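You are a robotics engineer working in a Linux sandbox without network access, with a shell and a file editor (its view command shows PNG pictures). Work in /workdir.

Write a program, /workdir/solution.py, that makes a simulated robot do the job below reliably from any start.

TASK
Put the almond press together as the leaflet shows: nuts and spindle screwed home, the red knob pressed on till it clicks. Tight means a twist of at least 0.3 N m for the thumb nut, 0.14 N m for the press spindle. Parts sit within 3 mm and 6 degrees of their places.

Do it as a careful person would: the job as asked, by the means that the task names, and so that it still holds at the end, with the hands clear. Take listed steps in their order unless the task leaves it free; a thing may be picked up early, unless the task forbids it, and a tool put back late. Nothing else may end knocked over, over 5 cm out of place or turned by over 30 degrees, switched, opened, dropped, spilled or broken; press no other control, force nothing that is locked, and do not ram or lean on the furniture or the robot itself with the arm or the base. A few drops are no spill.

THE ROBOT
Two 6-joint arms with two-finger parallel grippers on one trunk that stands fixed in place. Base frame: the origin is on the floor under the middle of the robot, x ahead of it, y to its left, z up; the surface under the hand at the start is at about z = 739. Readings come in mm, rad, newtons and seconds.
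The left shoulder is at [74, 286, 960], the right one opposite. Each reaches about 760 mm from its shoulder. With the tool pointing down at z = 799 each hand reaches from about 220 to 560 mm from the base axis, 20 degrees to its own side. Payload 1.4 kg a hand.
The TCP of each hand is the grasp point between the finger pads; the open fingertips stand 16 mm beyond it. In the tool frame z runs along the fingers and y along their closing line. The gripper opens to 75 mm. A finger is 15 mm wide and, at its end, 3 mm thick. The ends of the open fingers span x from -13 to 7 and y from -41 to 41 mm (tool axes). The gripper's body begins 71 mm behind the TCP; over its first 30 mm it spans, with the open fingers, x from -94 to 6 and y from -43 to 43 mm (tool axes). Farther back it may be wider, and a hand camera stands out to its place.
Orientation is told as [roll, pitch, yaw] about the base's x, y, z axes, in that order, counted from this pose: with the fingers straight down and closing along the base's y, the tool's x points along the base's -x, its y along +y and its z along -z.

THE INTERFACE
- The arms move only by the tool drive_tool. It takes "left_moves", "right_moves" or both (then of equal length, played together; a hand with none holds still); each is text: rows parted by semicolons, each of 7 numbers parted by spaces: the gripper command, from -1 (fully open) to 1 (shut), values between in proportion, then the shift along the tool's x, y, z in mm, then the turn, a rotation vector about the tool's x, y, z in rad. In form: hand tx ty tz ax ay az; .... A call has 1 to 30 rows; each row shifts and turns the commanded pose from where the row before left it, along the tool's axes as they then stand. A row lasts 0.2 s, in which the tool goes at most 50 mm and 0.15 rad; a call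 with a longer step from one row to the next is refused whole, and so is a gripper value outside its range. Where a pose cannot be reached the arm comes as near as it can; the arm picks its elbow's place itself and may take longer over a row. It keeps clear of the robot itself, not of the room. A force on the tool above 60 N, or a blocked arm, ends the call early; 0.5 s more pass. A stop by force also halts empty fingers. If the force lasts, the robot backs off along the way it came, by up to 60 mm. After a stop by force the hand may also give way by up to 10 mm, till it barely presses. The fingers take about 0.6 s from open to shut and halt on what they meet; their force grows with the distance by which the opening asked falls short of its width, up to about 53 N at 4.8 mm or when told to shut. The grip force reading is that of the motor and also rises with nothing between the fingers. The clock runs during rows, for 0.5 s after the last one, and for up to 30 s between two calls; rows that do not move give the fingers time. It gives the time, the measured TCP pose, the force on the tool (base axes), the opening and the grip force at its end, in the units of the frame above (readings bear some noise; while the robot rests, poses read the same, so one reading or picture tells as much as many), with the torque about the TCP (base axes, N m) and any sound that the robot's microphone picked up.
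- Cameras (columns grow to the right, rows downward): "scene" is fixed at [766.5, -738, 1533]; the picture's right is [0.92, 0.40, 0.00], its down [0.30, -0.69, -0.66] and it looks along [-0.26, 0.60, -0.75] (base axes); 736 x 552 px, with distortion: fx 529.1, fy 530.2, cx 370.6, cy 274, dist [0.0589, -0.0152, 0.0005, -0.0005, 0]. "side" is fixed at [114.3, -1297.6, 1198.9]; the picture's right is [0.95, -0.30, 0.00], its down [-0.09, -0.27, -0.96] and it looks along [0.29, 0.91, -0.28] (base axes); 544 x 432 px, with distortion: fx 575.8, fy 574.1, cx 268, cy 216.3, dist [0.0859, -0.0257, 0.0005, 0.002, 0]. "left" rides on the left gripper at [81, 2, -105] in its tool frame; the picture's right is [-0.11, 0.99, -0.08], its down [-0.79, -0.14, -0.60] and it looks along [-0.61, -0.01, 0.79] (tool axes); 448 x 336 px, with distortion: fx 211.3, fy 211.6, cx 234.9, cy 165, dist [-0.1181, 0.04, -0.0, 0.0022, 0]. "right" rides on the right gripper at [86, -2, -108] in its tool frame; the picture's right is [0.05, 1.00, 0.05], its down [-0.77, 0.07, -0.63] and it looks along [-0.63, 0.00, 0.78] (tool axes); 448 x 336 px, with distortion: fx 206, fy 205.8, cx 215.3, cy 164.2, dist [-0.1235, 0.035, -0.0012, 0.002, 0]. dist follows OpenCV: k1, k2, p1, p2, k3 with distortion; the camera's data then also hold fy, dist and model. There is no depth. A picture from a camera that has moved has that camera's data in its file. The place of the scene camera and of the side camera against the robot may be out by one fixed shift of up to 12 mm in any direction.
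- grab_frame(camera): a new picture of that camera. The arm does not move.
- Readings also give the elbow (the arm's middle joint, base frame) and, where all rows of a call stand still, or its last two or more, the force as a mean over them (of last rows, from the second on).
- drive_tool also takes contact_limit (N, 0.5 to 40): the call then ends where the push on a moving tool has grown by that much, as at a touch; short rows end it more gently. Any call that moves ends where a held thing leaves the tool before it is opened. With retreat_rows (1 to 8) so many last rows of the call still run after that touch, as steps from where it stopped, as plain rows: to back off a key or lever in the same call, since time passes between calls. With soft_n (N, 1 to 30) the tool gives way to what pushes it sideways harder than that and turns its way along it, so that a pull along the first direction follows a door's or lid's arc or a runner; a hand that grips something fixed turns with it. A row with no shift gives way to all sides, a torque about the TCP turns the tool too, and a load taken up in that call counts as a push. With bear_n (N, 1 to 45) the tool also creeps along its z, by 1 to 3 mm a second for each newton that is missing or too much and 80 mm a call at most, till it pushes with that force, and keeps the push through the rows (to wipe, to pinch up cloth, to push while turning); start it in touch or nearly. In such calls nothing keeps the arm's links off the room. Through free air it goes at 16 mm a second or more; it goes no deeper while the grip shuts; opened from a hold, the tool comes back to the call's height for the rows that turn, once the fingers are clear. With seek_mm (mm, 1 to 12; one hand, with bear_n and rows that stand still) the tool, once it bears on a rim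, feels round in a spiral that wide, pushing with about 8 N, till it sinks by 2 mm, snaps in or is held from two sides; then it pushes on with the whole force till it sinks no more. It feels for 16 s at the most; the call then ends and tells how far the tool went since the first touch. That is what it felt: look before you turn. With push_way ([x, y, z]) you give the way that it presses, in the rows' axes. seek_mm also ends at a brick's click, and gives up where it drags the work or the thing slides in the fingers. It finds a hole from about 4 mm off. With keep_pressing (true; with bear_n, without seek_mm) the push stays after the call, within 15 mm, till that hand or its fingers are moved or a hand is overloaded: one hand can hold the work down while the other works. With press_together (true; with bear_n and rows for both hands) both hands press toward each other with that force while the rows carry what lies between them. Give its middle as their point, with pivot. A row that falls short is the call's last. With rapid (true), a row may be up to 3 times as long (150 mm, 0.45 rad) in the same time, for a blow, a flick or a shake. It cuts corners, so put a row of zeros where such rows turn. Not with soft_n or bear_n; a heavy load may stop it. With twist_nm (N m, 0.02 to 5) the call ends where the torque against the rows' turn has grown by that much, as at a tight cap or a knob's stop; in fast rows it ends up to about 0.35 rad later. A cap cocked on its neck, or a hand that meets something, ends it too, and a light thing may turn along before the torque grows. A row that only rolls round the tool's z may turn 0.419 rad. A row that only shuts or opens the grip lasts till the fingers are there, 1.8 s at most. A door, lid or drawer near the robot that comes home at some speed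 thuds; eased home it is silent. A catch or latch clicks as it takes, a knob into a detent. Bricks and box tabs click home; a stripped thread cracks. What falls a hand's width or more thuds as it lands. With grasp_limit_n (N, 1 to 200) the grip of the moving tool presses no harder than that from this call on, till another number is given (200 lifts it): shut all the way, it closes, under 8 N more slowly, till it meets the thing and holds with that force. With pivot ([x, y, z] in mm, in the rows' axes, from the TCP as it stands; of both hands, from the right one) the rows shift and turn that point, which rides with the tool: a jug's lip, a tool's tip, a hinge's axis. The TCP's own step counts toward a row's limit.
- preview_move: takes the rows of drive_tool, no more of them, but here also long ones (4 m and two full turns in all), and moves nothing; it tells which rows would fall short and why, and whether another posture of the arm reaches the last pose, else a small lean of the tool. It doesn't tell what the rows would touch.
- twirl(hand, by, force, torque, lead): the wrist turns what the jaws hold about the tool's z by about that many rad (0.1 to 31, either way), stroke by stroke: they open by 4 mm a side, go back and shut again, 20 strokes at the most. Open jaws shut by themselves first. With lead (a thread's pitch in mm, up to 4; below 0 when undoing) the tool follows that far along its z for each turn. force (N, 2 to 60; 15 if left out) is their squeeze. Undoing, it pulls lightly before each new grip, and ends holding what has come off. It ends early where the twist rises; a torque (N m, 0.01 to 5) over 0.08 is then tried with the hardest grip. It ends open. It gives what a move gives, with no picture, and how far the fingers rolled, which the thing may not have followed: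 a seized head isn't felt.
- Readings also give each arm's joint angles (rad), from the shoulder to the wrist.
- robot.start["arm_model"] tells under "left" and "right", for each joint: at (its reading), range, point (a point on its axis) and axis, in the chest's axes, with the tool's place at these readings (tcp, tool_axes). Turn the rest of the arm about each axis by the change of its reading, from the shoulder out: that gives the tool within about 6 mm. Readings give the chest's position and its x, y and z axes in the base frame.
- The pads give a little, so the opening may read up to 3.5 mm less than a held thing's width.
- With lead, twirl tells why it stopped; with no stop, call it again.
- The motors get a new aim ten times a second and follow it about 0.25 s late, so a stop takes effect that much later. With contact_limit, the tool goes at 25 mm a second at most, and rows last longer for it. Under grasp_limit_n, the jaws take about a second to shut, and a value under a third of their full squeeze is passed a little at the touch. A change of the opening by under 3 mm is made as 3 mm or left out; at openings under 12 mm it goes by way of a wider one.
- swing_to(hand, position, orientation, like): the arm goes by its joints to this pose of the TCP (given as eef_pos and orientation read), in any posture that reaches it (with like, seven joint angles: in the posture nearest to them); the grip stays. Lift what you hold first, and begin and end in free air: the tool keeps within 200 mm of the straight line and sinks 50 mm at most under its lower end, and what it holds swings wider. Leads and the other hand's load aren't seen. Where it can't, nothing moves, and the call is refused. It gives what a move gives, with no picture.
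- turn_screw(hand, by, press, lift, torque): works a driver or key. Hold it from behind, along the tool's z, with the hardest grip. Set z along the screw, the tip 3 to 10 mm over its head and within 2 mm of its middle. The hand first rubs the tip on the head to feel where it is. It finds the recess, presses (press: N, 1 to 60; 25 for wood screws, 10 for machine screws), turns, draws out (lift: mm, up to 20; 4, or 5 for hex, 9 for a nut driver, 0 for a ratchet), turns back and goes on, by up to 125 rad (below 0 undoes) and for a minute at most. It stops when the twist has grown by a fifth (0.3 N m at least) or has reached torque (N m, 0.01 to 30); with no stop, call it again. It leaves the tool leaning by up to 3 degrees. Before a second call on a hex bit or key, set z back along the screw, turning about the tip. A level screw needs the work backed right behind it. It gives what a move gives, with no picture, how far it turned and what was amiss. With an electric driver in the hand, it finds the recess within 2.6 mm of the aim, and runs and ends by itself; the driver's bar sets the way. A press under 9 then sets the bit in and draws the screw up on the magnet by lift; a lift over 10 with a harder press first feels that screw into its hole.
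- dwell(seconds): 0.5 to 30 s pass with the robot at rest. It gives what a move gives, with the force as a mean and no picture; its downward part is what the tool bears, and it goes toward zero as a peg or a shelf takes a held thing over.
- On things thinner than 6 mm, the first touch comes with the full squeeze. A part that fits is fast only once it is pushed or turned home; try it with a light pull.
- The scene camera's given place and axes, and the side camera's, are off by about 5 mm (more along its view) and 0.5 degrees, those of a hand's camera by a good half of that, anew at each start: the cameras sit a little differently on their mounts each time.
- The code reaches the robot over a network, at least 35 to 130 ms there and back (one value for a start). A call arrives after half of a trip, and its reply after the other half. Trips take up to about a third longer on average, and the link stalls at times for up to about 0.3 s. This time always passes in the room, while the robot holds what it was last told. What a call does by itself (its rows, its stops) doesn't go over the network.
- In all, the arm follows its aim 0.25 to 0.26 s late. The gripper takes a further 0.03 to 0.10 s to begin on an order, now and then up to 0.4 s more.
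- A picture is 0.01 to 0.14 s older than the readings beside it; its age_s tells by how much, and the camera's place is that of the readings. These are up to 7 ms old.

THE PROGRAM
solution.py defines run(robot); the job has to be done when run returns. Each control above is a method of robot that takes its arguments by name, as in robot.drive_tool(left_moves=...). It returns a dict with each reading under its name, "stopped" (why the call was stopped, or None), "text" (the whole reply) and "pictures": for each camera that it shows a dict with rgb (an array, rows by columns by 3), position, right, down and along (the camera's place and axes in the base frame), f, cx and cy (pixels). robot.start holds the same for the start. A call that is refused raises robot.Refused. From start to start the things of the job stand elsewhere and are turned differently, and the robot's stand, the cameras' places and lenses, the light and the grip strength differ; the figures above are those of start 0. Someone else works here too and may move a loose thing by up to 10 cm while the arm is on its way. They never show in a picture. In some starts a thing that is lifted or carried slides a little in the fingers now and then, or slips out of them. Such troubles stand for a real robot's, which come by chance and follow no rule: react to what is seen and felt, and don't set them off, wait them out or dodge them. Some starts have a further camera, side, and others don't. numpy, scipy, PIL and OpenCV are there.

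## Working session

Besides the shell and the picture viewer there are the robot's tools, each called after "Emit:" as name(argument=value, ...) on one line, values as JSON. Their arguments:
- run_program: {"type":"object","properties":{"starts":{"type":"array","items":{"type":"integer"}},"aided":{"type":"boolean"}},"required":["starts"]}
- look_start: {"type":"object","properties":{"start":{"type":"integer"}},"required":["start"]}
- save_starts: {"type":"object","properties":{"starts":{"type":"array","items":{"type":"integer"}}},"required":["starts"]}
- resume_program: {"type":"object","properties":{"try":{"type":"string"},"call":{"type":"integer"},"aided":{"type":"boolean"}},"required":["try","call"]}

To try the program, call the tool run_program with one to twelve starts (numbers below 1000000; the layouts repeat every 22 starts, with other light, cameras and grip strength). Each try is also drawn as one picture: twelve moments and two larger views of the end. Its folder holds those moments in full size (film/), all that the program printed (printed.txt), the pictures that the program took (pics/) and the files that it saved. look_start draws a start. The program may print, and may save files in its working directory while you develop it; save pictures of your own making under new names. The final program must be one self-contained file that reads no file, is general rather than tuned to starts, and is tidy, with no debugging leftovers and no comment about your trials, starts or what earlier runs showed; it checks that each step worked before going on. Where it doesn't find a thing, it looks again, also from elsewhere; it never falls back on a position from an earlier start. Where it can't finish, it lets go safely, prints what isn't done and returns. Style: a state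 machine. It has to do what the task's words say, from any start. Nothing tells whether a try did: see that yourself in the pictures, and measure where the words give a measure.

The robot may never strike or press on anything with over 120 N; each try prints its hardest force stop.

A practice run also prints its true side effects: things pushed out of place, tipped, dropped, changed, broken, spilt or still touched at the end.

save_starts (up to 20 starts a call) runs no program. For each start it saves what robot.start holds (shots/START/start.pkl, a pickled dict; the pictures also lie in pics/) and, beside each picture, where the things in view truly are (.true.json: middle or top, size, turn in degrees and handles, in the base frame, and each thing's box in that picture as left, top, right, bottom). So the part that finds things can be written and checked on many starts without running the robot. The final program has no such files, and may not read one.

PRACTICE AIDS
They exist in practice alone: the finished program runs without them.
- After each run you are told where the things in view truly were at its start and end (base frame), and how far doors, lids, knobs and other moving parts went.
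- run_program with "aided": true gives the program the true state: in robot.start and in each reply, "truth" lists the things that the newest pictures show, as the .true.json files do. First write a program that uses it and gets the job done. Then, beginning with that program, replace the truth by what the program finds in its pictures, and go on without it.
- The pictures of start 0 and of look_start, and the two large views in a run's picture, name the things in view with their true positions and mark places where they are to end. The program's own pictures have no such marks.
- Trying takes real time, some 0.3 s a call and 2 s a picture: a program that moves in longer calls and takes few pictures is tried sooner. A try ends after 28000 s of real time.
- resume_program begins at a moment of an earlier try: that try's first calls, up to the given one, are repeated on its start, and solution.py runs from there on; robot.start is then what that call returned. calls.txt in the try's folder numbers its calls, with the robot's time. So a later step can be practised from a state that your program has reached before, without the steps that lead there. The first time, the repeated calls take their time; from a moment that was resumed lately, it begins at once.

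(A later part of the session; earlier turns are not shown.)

```bash
cd /workdir && cat src/00_head.py src/10_solids.py src/15_shapes.py src/20_picture.py src/30_belief.py src/35_kinematics.py
```

```text
"""Puts the almond press together as its leaflet shows."""

import collections
import copy
import functools
import itertools
import math

import cv2
import numpy as np
from scipy import ndimage
from scipy.spatial import ConvexHull
from scipy.spatial.transform import Rotation

PI = math.pi
UP = np.array([0.0, 0.0, 1.0])


# ---------------------------------------------------------------- poses

def turn(axis, angle):
    """Rotations about x, y or z (0, 1, 2) by one angle or by an array of them."""
    i, j = (axis + 1) % 3, (axis + 2) % 3
    R = np.zeros(np.shape(angle) + (3, 3))
    R[..., axis, axis] = 1
    R[..., i, i] = R[..., j, j] = np.cos(angle)
    R[..., j, i] = np.sin(angle)
    R[..., i, j] = -R[..., j, i]
    return R


rx, ry, rz = (functools.partial(turn, axis) for axis in range(3))


def rot(vector):
    return cv2.Rodrigues(np.array(vector, float))[0]


def rotvec(R):
    return Rotation.from_matrix(R).as_rotvec()


def swing(a, b):
    """The least rotation that turns the unit vector a into b."""
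    axis = np.cross(a, b)
    return rot(unit(axis) * math.atan2(norm(axis), a @ b))


def pose(R=np.eye(3), p=(0, 0, 0)):
    T = np.zeros(np.broadcast_shapes(R.shape[:-2], np.shape(p)[:-1]) + (4, 4))
    T[..., :3, :3], T[..., :3, 3], T[..., 3, 3] = R, p, 1
    return T


def shift(x=0.0, y=0.0, z=0.0):
    return pose(p=(x, y, z))


def inv(T):
    return pose(T[:3, :3].T, -T[:3, :3].T @ T[:3, 3])


def apply(T, points):
    origin = T[:3, 3] if T.ndim == 2 else T[..., None, :3, 3]
    return np.asarray(points, float) @ T[..., :3, :3].swapaxes(-1, -2) + origin


def nudge(T, twist):
    """T shifted by twist[:3] and turned about its own origin by twist[3:], in outer axes."""
    return pose(rot(twist[3:]) @ T[:3, :3], T[:3, 3] + twist[:3])


def gap(A, B):
    """The twist that nudges A onto B."""
    return np.concatenate([B[:3, 3] - A[:3, 3], rotvec(B[:3, :3] @ A[:3, :3].T)])


def norm(v):
    return np.linalg.norm(v, axis=-1)


def unit(v):
    return v / (norm(v)[..., None] + 1e-12)


def wrap(angle, period=2 * PI):
    return (angle + period / 2) % period - period / 2


def bearing(v):
    return math.atan2(v[1], v[0])


def heading(angle):
    return np.array([math.cos(angle), math.sin(angle), 0.0])


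def lean(T):
    """Angle between a pose's z axis and the vertical."""
    return math.acos(np.clip(T[2, 2], -1, 1))
# ---------------------------------------------------------------- solids

TABLE, WOOD, BRASS, STEEL, GREEN, RED, BLACK, CREAM, MESH, FINGER, SHINE = range(11)


def line_samples(a, b, step):
    n = max(1, int(norm(b - a) / step))
    return a + np.outer((np.arange(n) + 0.5) / n, b - a), np.tile(unit(b - a), (n, 1))


class Round:
    """A cylinder or pipe along z. `rims` names the end circles that show as edges."""

    def __init__(self, stuff, r, z0, z1, bore=0.0, at=(0, 0), rims="low high"):
        self.stuff, self.r, self.z0, self.z1, self.bore = stuff, r, z0, z1, bore
        self.at = np.array([*at, 0.0])
        self.rims = [(r, z) for end, z in (("low", z0), ("high", z1)) if end in rims]
        if bore and "high" in rims:
            self.rims.append((bore, z1))
        self.middle = self.at + UP * (z0 + z1) / 2
        self.extent = math.hypot(r, (z1 - z0) / 2)

    def edges(self, eye, step):
        for r, z in self.rims:
            a = np.linspace(0, 2 * PI, max(6, int(2 * PI * r / step)), endpoint=False)
            c, s = np.cos(a), np.sin(a)
            yield np.stack([r * c, r * s, z + 0 * a], 1) + self.at, np.stack([-s, c, 0 * a], 1)
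        toward = (eye - self.at)[:2]
        if norm(toward) > self.r and self.z1 - self.z0 > 4:
            for side in (-1, 1):
                a = bearing(toward) + side * math.acos(self.r / norm(toward))
                foot = self.at + self.r * heading(a)
                yield line_samples(foot + UP * self.z0, foot + UP * self.z1, step)

    def cast(self, eye, rays, shrink):
        """Where each ray enters (inf if it misses), and through which face."""
        o = eye - self.at
        a = rays[:, 0] ** 2 + rays[:, 1] ** 2 + 1e-12
        nearest = -(rays[:, :2] @ o[:2]) / a
        miss = o[:2] @ o[:2] - a * nearest ** 2
        half = np.sqrt(np.maximum((self.r - shrink) ** 2 - miss, 0) / a)
        thin = min(shrink, (self.z1 - self.z0) / 2)
        ta, tb = ((z - o[2]) / (rays[:, 2] + 1e-12) for z in (self.z0 + thin, self.z1 - thin))
        flat = np.minimum(ta, tb)
        enter = np.maximum(flat, nearest - half)
        leave = np.minimum(np.maximum(ta, tb), nearest + half)
        if self.bore:
            half = np.sqrt(np.maximum((self.bore + shrink) ** 2 - miss, 0) / a)
            enter = np.where(abs(enter - nearest) < half, nearest + half, enter)
        return np.where((enter < leave) & (enter > 0), enter, np.inf), (enter > flat).astype(int)

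    def distance(self, points):
        r = norm(points[:, :2] - self.at[:2])
        across = np.maximum(r - self.r, self.bore - r) if self.bore else r - self.r
        along = np.maximum(self.z0 - points[:, 2], points[:, 2] - self.z1)
        inside = np.minimum(np.maximum(across, along), 0)
        return inside + np.hypot(np.maximum(across, 0), np.maximum(along, 0))


class Hull:
    """A convex solid. `lines` (pairs of corners) are the edges that show in pictures."""

    def __init__(self, stuff, corners, lines=()):
        self.stuff, self.corners, self.lines = stuff, np.array(corners, float), lines
        self.planes = np.unique(ConvexHull(self.corners).equations.round(6), axis=0)
        self.middle = self.corners.mean(0)
        self.extent = norm(self.corners - self.middle).max()

    def edges(self, eye, step):
        for a, b in self.lines:
            yield line_samples(self.corners[a], self.corners[b], step)

    def cast(self, eye, rays, shrink):
        rate = rays @ self.planes[:, :3].T + 1e-12
        t = -(self.planes[:, :3] @ eye + self.planes[:, 3] + shrink) / rate
        inward = np.where(rate < 0, t, -np.inf)
        enter, leave = inward.max(1), np.where(rate > 0, t, np.inf).min(1)
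        return np.where((enter < leave) & (enter > 0), enter, np.inf), inward.argmax(1)

    def distance(self, points):
        return (points @ self.planes[:, :3].T + self.planes[:, 3]).max(1)


def box(stuff, xs, ys, zs, shown=True):
    lines = [(i, i | bit) for i in range(8) for bit in (1, 2, 4) if not i & bit]
    return Hull(stuff, list(itertools.product(xs, ys, zs)), lines if shown else ())


def hole(r, z, at=(0, 0)):
    return Round(BLACK, r, z - 0.2, z + 0.05, at=at, rims="high")


class Body:
    """Solids at a pose and a scale."""

    def __init__(self, solids, T, scale=1.0):
        self.solids, self.T, self.scale = solids, T, scale
        self.middle = apply(T, solids[0].middle * scale)
        self.extent = scale * max(math.dist(s.middle, solids[0].middle) + s.extent for s in solids)

    def local(self, points):
        return (points - self.T[:3, 3]) @ self.T[:3, :3] / self.scale

    def edges(self, eye, step):
        """Points and tangents along the edges as seen from eye, and the number of each one's curve."""
        curves = [c for s in self.solids for c in s.edges(self.local(eye), step)]
        points, tangents = (np.vstack(part) for part in zip(*curves))
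        number = np.repeat(np.arange(len(curves)), [len(c[0]) for c in curves])
        return apply(self.T, points * self.scale), tangents @ self.T[:3, :3].T, number

    def skin(self, step=14.0):
        """Points spread along its edges."""
        return self.edges(apply(self.T, [300.0, 200.0, 100.0]), step)[0]

    def distance(self, points):
        local = self.local(points)
        return self.scale * np.min([s.distance(local) for s in self.solids], axis=0)


def cast(bodies, eye, rays, shrink=0.0):
    """Range, stuff and face number of what each unit ray meets first."""
    best = np.full(len(rays), 1e6)
    stuff, face = np.full(len(rays), TABLE), np.zeros(len(rays), int)
    for body in bodies:
        to = body.middle - eye
        if not len(rays) or to @ to - max((rays @ to).max(), 0) ** 2 > (body.extent - shrink) ** 2:
            continue
        o, d = body.local(eye), rays @ body.T[:3, :3]
        for solid in body.solids:
            to = solid.middle - o
            near = np.flatnonzero(to @ to - (d @ to) ** 2 < (solid.extent - shrink) ** 2)
            if len(near):
                t, entered = solid.cast(o, d[near], shrink)
                first = t * body.scale < best[near]
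                hit = near[first]
                best[hit], stuff[hit], face[hit] = t[first] * body.scale, solid.stuff, entered[first]
    return best, stuff, face
# ---------------------------------------------------------------- the kit, at its nominal size

# In the base's axes x runs from rod to rod and the cup's shelf lies toward -y.
AXIS_Y, ROD_X, RING_Y = 33.6, 75.0, -60.4
SHELF_Z, BLOCK_Z, ROD_Z = 19.5, 70.5, 199.0

SHAPES = {
    "base": [box(WOOD, (-95, 95), (-95, 95), (0, SHELF_Z)), box(WOOD, (-95, 95), (-26.3, 95), (SHELF_Z, BLOCK_Z)),
             Round(BRASS, 30.5, SHELF_Z + 0.5, SHELF_Z + 2.5, 25.5, (0, RING_Y), "high"),
             *[Round(STEEL, 3.8, BLOCK_Z, ROD_Z, at=(s * ROD_X, AXIS_Y)) for s in (-1, 1)],
             *[Round(BRASS, 3.8, BLOCK_Z, 78, at=(s * x, y)) for s in (-1, 1) for x, y in ((13.3, -18.9), (38.2, 72.2))]],
    "cup": [Round(CREAM, 23.3, 0, 33.5, 21, rims="low"), Round(CREAM, 25.5, 33.5, 35.8, 21.5, rims="high"),
            Round(CREAM, 22, 0, 3, rims="")],
    "strainer": [Round(GREEN, 27.3, 14, 24.3, 24), Round(STEEL, 24, 14, 15, rims=""), Round(STEEL, 15, 0, 14, rims="")],
    "pan": [Round(GREEN, 48.5, 0, 22, 45.5), Round(GREEN, 46, 0, 3, rims=""), box(GREEN, (-8, 8), (-87.6, -46), (0.3, 11))],
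    "sieve": [Round(STEEL, 38.2, 0, 3.2), Round(STEEL, 4.5, 3.2, 19.8)],
    "basket": [Round(MESH, 36.5, 0, 55, 35, rims="low"), Round(MESH, 38, 55, 57, 35, rims="high")],
    "ram": [Round(WOOD, 34.1, 0, 9.5), Round(WOOD, 11.4, 9.5, 64)],
    "cap": [Round(BLACK, 15.6, 0, 12.5)],
    "tube": [Round(STEEL, 9.5, 0, 100), hole(4.5, 100)],
    "yoke": [box(GREEN, (-93.9, 93.9), (-15.3, 15.3), (0, 12.5)), Round(BRASS, 12.6, 12.5, 19.5), hole(6, 19.5),
             hole(4.7, 12.5, (-ROD_X, 0)), hole(4.7, 12.5, (ROD_X, 0))],
    "nut": [Round(BRASS, 14, 6, 15.5), Round(BRASS, 8.5, 0, 6, rims="low"), hole(3.5, 15.5)],
    "spindle": [Round(STEEL, 5, 0, 28, rims="low"), Round(STEEL, 6, 28, 55.5, rims=""), Round(STEEL, 13.1, 55.5, 69.5),
                Round(STEEL, 4.5, 69.5, 79.5, rims="high")],
    "knob": [Round(RED, 27.3, 0, 14.5)],
    "holder": [box(WOOD, (-91, 91), (-24.1, 24.1), (0, 27.8)), hole(6, 27.8, (62.7, 0))],
    "leaflet": [Hull(CREAM, [(x, y, z) for x in (-210, 210) for y, z in ((0, 0), (163, 266), (168, 263), (5, 0))],
                     [(0, 4), (0, 1), (4, 5), (1, 5)]),
                box(CREAM, (-190, 190), (8, 190), (0, 2), False)],
}
# The flanks of the lying spindle mirror the table, so only a grey core of it shows.
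SPINDLE_CORE = [Round(SHINE, 5.5, -1, 55, rims="low"), Round(SHINE, 12, 55, 70), Round(SHINE, 4.5, 70, 80, rims="high")]


def finger(s):
    tip = [(8.9, 0, 14.7), (8.9, s * 1.0, 14.7), (-6.5, 0, 14.7), (-6.5, s * 1.0, 14.7)]
    knee = [(8.9, 0, -14.6), (8.9, s * 6.4, -14.6), (-26.2, 0, -14.6), (-26.2, s * 4, -14.6)]
    root = [(8.9, s * 23.5, -56), (-44.7, 0, -42), *itertools.product((8.9, -60), (0, s * 24), (-70,))]
    return [Hull(FINGER, tip + knee, [(0, 2), (1, 5), (2, 6)]), Hull(FINGER, knee + root, [(1, 4), (2, 5)]),
            box(FINGER, (-96, -50), (0, s * 22), (-68, -54), False)]


FINGERS = {s: finger(s) for s in (-1, 1)}
PALM = [box(FINGER, (-94, 7), (-48, 48), (-100, -61), False), Round(FINGER, 30, -200, -100, at=(-44, 0)),
        box(FINGER, (-15, 65), (-8, 8), (-124, -108), False)]
HAND_CAMERA = [box(FINGER, (-13, 13), (-13, 13), (-26, -2), False)]
# ---------------------------------------------------------------- pictures

# Log colours are compared as lightness, redness and yellowness; hue counts more than shade.
OPPONENT = np.array([[0.33, 0.34, 0.33], [2.0, -2.0, 0.0], [1.0, 1.0, -2.0]], np.float32)
# Roughly how each stuff differs from a plain table top, in those terms.
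TONES = np.array([
    [0.0, 0.0, 0.0], [-0.15, 0.3, 0.55], [0.05, 0.2, 1.2], [0.0, -0.1, -0.25], [-0.6, -0.85, -0.1],
    [-0.5, 1.6, 0.7], [-0.9, -0.07, -0.2], [0.0, -0.03, -0.1], [-0.3, -0.05, -0.1], [-0.7, -0.08, -0.3],
    [0.7, 0.0, 0.0]])


class Picture:
    """One camera picture with its lens."""

    def __init__(self, camera, data):
        self.camera = camera
        self.rgb = cv2.GaussianBlur(np.asarray(data["rgb"], np.float32), (0, 0), 0.6) + 12
        self.size = np.array(self.rgb.shape[1::-1])
        self.focus = np.array([data["f"], data.get("fy", data["f"])])
        self.centre = np.array([data["cx"], data["cy"]])
        self.lens = np.array(data.get("dist", np.zeros(5)), float)
        axes = np.array([data["right"], data["down"], data["along"]], float).T
        self.told = pose(Rotation.from_matrix(axes).as_matrix(), data["position"])
        self.slope_cache = {}

    def project(self, points):
        """Pixels of points given in the camera's axes."""
        x, y = np.clip(points[..., :2] / np.maximum(points[..., 2:], 1.0), -3, 3).T
        k1, k2, p1, p2, k3 = self.lens
        r2 = x * x + y * y
        radial = 1 + r2 * (k1 + r2 * (k2 + r2 * k3))
        radial = np.where((r2 < 3) & (points[..., 2].T > 1), radial, 1e3)
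        u = x * radial + 2 * p1 * x * y + p2 * (r2 + 2 * x * x)
        v = y * radial + 2 * p2 * x * y + p1 * (r2 + 2 * y * y)
        return np.array([u, v]).T * self.focus + self.centre

    def rays(self, pixels):
        flat = (np.asarray(pixels, float).reshape(-1, 1, 2) - self.centre) / self.focus
        xy = cv2.undistortPoints(flat, np.eye(3), self.lens).reshape(-1, 2)
        return unit(np.column_stack([xy, np.ones(len(xy))]))

    def within(self, pixels, border=0):
        return ((pixels >= border) & (pixels <= self.size - 1 - border)).all(-1)

    def sample(self, pixels):
        return cv2.remap(self.rgb, pixels.astype(np.float32), None, cv2.INTER_LINEAR,
                         borderMode=cv2.BORDER_REPLICATE)

    def sheen(self):
        """The same view, with lightness standing for glints and for lack of tint. Polished steel stands out in it."""
        twin, tones = copy.copy(self), np.log(self.rgb) @ OPPONENT.T
        light, tint = tones[..., 0].copy(), cv2.GaussianBlur(tones @ np.float32([0, 1.1, 2.7]), (0, 0), 0.5)
        usual = cv2.medianBlur(np.uint8(np.clip(50 + 50 * tint, 0, 255)), 81) / np.float32(50) - 1
        glints = cv2.GaussianBlur(abs(light - cv2.GaussianBlur(light, (0, 0), 1.3)), (0, 0), 1.1)
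        sheen = np.clip(usual - tint, -0.1, 1.0) + 0.7 * glints / (glints + 0.03)
        twin.rgb, twin.slope_cache = np.dstack([np.exp(sheen)] * 3), {}
        return twin

    def slopes(self, blur):
        """Per pixel, the colour step of an edge across the columns and across the rows."""
        if blur not in self.slope_cache:
            tone = cv2.GaussianBlur(np.log(self.rgb) @ OPPONENT.T, (0, 0), blur)
            gain = math.hypot(blur, 1.2) * 2.5 / 8
            self.slope_cache[blur] = np.concatenate(
                [cv2.Sobel(tone, -1, *way, scale=gain) for way in ((1, 0), (0, 1))], axis=2)
        return self.slope_cache[blur]


class Outline:
    """The edge points of a body that show from a camera pose, and the colour step due at each."""

    def __init__(self, picture, camera, body, screens, spacing=3.0):
        self.picture = picture.sheen if body.solids[0].stuff == SHINE else picture
        eye = camera[:3, 3]
        self.pixel = norm(body.T[:3, 3] - eye) / picture.focus[0]
        points, tangents, curve = body.edges(eye, spacing * self.pixel)
        rays, ranges = unit(points - eye), norm(points - eye)
        across = np.cross(rays, tangents)
        facing = np.flatnonzero((norm(across) > 0.25) & (cast([body], eye, rays, 0.3)[0] > ranges - 1.0))
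        keep = facing[picture.within(picture.project(apply(inv(camera), points[facing])), 3)]
        keep = keep[cast(screens, eye, rays[keep], 0.3)[0] > ranges[keep] - 1.0]
        self.shown = len(keep) / max(len(facing), 1)
        bodies = [body, *screens]
        aside = unit(across[keep]) / picture.focus[0]
        probes = unit(np.vstack([rays[keep] + k * aside for k in (-1.3, 1.3, -3.5, 3.5)]))
        depth, stuff, face = (a.reshape(4, -1) for a in cast(bodies, eye, probes))
        differs = stuff[0] != stuff[1]
        jumps = abs(depth[0] - depth[1]) > 12 * self.pixel
        real = differs | jumps | (face[0] != face[1])
        if body.solids[0].stuff != FINGER:
            real &= ~((stuff == FINGER) & (depth < ranges[keep])).any(0)
        keep = keep[real]
        self.points = body.local(points[keep])
        self.tangents = tangents[keep] @ body.T[:3, :3]
        self.curve = curve[keep]
        self.stuff = stuff[:2, real]
        self.border = differs[real]
        due = TONES[self.stuff[1]] - TONES[self.stuff[0]]
        self.signed = norm(due) > 0.55
        self.due = np.where(self.signed[:, None], unit(due), [1.0, 0.0, 0.0])
        self.place(camera, body)

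    def __len__(self):
        return len(self.points)

    def place(self, camera, body):
        """Projects the points anew. `flow` is how their pixels move as they shift in the room."""
        self.world = apply(body.T, self.points * body.scale)
        seen = apply(inv(camera), self.world)
        self.pixels = self.picture.project(seen)
        self.flow = np.stack([(self.picture.project(seen + 0.05 * axis) - self.pixels) / 0.05
                              for axis in camera[:3, :3]], axis=2)
        along = unit(np.einsum("nij,nj->ni", self.flow, self.tangents @ body.T[:3, :3].T))
        self.normals = along[:, ::-1] * [-1, 1]

    def motion(self, about):
        """Pixel motion (n, 2, 6) for a twist of the body about a point."""
        return np.concatenate([self.flow, np.cross((self.world - about)[:, None], self.flow)], axis=2)

    def score(self, pixels, blur, pick):
        """For trial pixels (trials, n, 2) of the picked points: how much each lies on a fitting edge."""
        slopes = self.picture.slopes(blur)
        u, v = np.clip(np.rint(pixels).astype(int), 0, self.picture.size - 1).transpose(2, 0, 1)
        weights = (self.normals[pick, :, None] * self.due[pick, None, :]).reshape(-1, 6).astype(np.float32)
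        step = np.einsum("tnc,nc->tn", slopes[v, u], weights)
        step = np.where(self.signed[pick], step, abs(step))
        return step / (abs(step) + 0.5)

    def merit(self, moved):
        """How well the border runs along edges once its pixels are moved, give or take a pixel."""
        jolts = np.array(list(itertools.product((-1, 0, 1), repeat=2)))[:, None]
        u, v = np.clip(np.rint(self.pixels + moved + jolts).astype(int), 0, self.picture.size - 1).transpose(2, 0, 1)
        slopes = self.picture.slopes(1.0)[v, u].reshape(9, -1, 2, 3)
        across, along = (np.einsum("tnic,ni->tnc", slopes, way) for way in (self.normals, self.normals[:, ::-1] * [1, -1]))
        step = np.where(self.signed, (across * self.due).sum(-1), norm(across))
        return ((step - norm(along)) / (norm(across) + norm(along) + 0.1))[:, self.border].mean(1).max()

    def match(self, reach):
        """Per point: how far along its normal the picture's edge lies, and how clear it is (0 to 1)."""
        offsets = np.arange(-reach - 1, reach + 1.01, 0.5)
        line = self.pixels[:, None] + offsets[:, None] * self.normals[:, None]
        along = (self.normals[:, ::-1] * [1, -1])[:, None]
        colours = sum(self.picture.sample(line + k * along) for k in (-1.1, 0, 1.1)) / 3
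        level = colours[:, abs(offsets) < 2.6].mean(1, keepdims=True)
        steps = 3 * ((colours[:, 2:] - colours[:, :-2]) / level) @ OPPONENT.T
        strength = np.where(self.signed[:, None], np.einsum("nkc,nc->nk", steps, self.due), norm(steps))
        before, here, after = strength[:, :-2], strength[:, 1:-1], strength[:, 2:]
        offsets = offsets[2:-2]
        merit = np.where((here >= before) & (here > after), here, 0) * np.exp(-(offsets / reach) ** 2)
        at = (np.arange(len(merit)), merit.argmax(1))
        bend = np.minimum(before[at] - 2 * here[at] + after[at], -1e-6)
        offset = offsets[at[1]] + np.clip(0.25 * (before[at] - after[at]) / bend, -0.25, 0.25)
        clear = np.where(merit[at] > 0, np.clip((here[at] - 0.08) / 0.3, 0, 1), 0)
        return offset, clear


def best_draw(outlines, motions, rng, roam=np.inf):
    """Searches errors of unit spread for those that lay the outlines best on the picture's edges.

    motions[i] (n, 2, d) is the pixel motion of outlines[i] for each of the d errors.
    The search spreads by `roam` pixels at most.
    """
    picks = []
    for outline in outlines:
        border = np.flatnonzero(outline.border)
        picks.append(rng.permutation(border)[:int(8 + 3 * math.sqrt(len(border)))])
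    stacked = np.vstack([np.vstack(motion[pick]) for motion, pick in zip(motions, picks)])
    sway, ways = np.linalg.eigh(2 * stacked.T @ stacked / len(stacked))
    sway, ways = np.sqrt(sway[sway > 1.5]), ways[:, sway > 1.5]
    if not len(sway) or not roam:
        return np.zeros(len(ways))
    motions = [np.vstack(motion[pick] @ ways).T for motion, pick in zip(motions, picks)]
    roams = np.minimum(sway, roam)
    crowd = np.prod(1 + roams / 2)
    trials = 1.2 * roams / sway * rng.standard_normal((int(np.clip(60 * crowd, 100, 4000)), len(sway)))
    for blur in (4.0, 4.0, 2.0, 2.0, 1.0, 1.0)[0 if crowd > 100 else 2 if crowd > 20 else 4:]:
        merit = sum(o.score(o.pixels[pick] + (trials @ motion).reshape(len(trials), -1, 2), blur, pick).sum(1)
                    for o, motion, pick in zip(outlines, motions, picks)) / (len(stacked) / 2)
        best = trials[np.argsort(0.002 * (trials ** 2).sum(1) - merit)[:15]]
        jitter = rng.standard_normal((60 * min(len(sway), 5), len(sway))) * np.minimum(0.5 * blur / sway, 0.5)
        trials = np.vstack([best, np.repeat(best, len(jitter) // 15, axis=0) + jitter])
    return ways @ best[0]
# ---------------------------------------------------------------- what is known, and how well

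class Belief:
    """A Kalman filter. Each member has a `value` and owns a `span` of the errors."""

    def __init__(self):
        self.members = []
        self.spread = np.zeros((0, 0))

    def __len__(self):
        return len(self.spread)

    def correct(self, errors):
        for member in self.members:
            member.correct(errors[member.span])

    def save(self):
        return [member.value for member in self.members], self.spread.copy()

    def restore(self, saved):
        for member, value in zip(self.members, saved[0]):
            member.value = value
        self.spread = saved[1].copy()

    def modes(self, link):
        """Independent errors of unit spread, as columns, that account for all that `link` measures."""
        values, axes = np.linalg.eigh(self.spread)
        root = axes * np.sqrt(np.maximum(values, 0))
        _, sizes, ways = np.linalg.svd(link @ root, full_matrices=False)
        return root @ ways[sizes > 1e-6].T


class Estimate:
    """Some numbers in the filter."""

    def __init__(self, belief, value, sigmas):
        self.belief, self.value = belief, value
        self.span = slice(len(belief), len(belief) + len(sigmas))
        belief.members.append(self)
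        belief.spread = np.pad(belief.spread, (0, len(sigmas)))
        self.loosen(sigmas)

    def correct(self, error):
        self.value = self.value + error

    def loosen(self, sigmas, keep=1.0):
        """Keeps a share of the old error and adds a new one, given by its sigmas or by its modes as columns."""
        spread, keep = self.belief.spread, np.broadcast_to(keep, len(sigmas))
        spread[self.span] *= keep[:, None]
        spread[:, self.span] *= keep
        modes = np.diag(sigmas) if np.ndim(sigmas) == 1 else sigmas
        spread[self.span, self.span] += modes @ modes.T

    def link(self, columns):
        """Columns for this estimate's errors, set among zeros for all the others."""
        whole = np.zeros((len(columns), len(self.belief)))
        whole[:, self.span] = columns
        return whole


def turn_twists(points, axes):
    """Twists about the origin, as columns, of unit turns about lines."""
    return np.vstack([np.cross(points, axes).T, axes.T])


def pose_twists(axes, point):
    return np.hstack([np.vstack([axes, 0 * axes]), turn_twists(point, axes.T)])


class Frame(Estimate):
    """A pose in a parent frame."""

    def __init__(self, belief, parent, local, sigmas):
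        super().__init__(belief, local, sigmas)
        self.parent = parent

    @property
    def T(self):
        return self.parent.T @ self.value if self.parent else self.value

    def correct(self, error):
        self.value = nudge(self.value, error)

    def twists(self):
        if not self.parent:
            return self.link(pose_twists(np.eye(3), self.T[:3, 3]))
        return self.parent.twists() + self.link(pose_twists(self.parent.T[:3, :3], self.T[:3, 3]))

    def put(self, parent, T, sigmas):
        """Starts afresh at the pose T in the room, riding on `parent` from now on."""
        self.parent, self.value = parent, inv(parent.T) @ T
        self.loosen(sigmas, keep=0.0)
# ---------------------------------------------------------------- kinematics

SHOULDER = {"left": np.array([60.0, 300.0, 960.0]), "right": np.array([60.0, -300.0, 960.0])}
JOINT_LOW = np.array([-1.75, -1.1, 0.36, -1.5, -1.5, -2.0])
JOINT_HIGH = np.array([1.75, 1.95, 2.9, 1.49, 1.5, 2.0])
UPPER_ARM, FOREARM, WRIST, HAND = 264.0, np.array([-60.0, 0.0, 245.0]), 73.95, np.array([44.0, 0.0, 166.3])
FINGERS_DOWN = np.diag([-1.0, 1.0, -1.0])


def forward(side, q):
    """For joint angles (..., 6): the tool's pose, a point on each joint's axis, and those axes."""
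    q0, q1, q2, q3, q4, q5 = np.moveaxis(q, -1, 0)
    turret = rz(q0)
    shoulder = SHOULDER[side] + 20 * turret[..., 0]
    elbow = shoulder + UPPER_ARM * (turret @ ry(q1))[..., 2]
    wrist = elbow + turret @ ry(q1 + q2) @ FOREARM
    pitched = turret @ ry(q1 + q2 + q3)
    knuckle = wrist + WRIST * pitched[..., 2]
    R = pitched @ rx(q4) @ rz(q5)
    points = np.stack([SHOULDER[side] + 0 * elbow, shoulder, elbow, wrist, knuckle, knuckle], -2)
    axes = np.stack([turret[..., 2], *[turret[..., 1]] * 3, pitched[..., 0], R[..., 2]], -2)
    return pose(R, knuckle + R @ HAND), points, axes


def inverse(side, T):
    """Joint angles for tool poses (..., 4, 4); nan where the arm is too short."""
    x, y, z = np.moveaxis(T[..., :3, 3] - T[..., :3, :3] @ HAND - SHOULDER[side], -1, 0)
    q0 = np.arctan2(y, x)
    R = rz(-q0) @ T[..., :3, :3]
    q4 = -np.arcsin(np.clip(R[..., 1, 2], -1, 1))
    pitch = np.arctan2(R[..., 0, 2], R[..., 2, 2]) % (2 * PI)
    rolled = rx(-q4) @ ry(-pitch) @ R
    out, up = np.hypot(x, y) - 20 - WRIST * np.sin(pitch), z - WRIST * np.cos(pitch)
    a, b = UPPER_ARM, norm(FOREARM)
    cosine = (out ** 2 + up ** 2 - a * a - b * b) / (2 * a * b)
    bend = np.arccos(np.where(abs(cosine) <= 1, cosine, np.nan))
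    q1 = np.arctan2(out, up) - np.arctan2(b * np.sin(bend), a + b * cosine)
    q2 = bend - math.atan2(FOREARM[0], FOREARM[2])
    return np.stack([q0, q1, q2, pitch - q1 - q2, q4, np.arctan2(rolled[..., 1, 0], rolled[..., 0, 0])], -1)


def jacobian(side, q):
    """The TCP's twist for a unit turn of each joint, as columns."""
    T, points, axes = forward(side, q)
    return turn_twists(points - T[:3, 3], axes)


def own_weight(side, q):
    """Roughly the torques (N m) that the arm's own weight puts on its joints."""
    T, points, axes = forward(side, q)
    lumps = ((points[..., 2, :], 1.2, 2), (points[..., 3, :], 1.0, 3), (points[..., 4, :] + 50 * T[..., :3, 2], 1.0, 5))
    return sum(9.8e-3 * mass * np.cross(at[..., None, :] - points, axes)[..., 2] * (np.arange(6) < joints)
               for at, mass, joints in lumps)


def hand_axes(toward, tilt=0.0, roll=0.0):
    """Tool axes with the fingers leaning by `tilt` from straight down toward a bearing."""
    return rz(toward) @ ry(-tilt) @ FINGERS_DOWN @ rz(roll)
```

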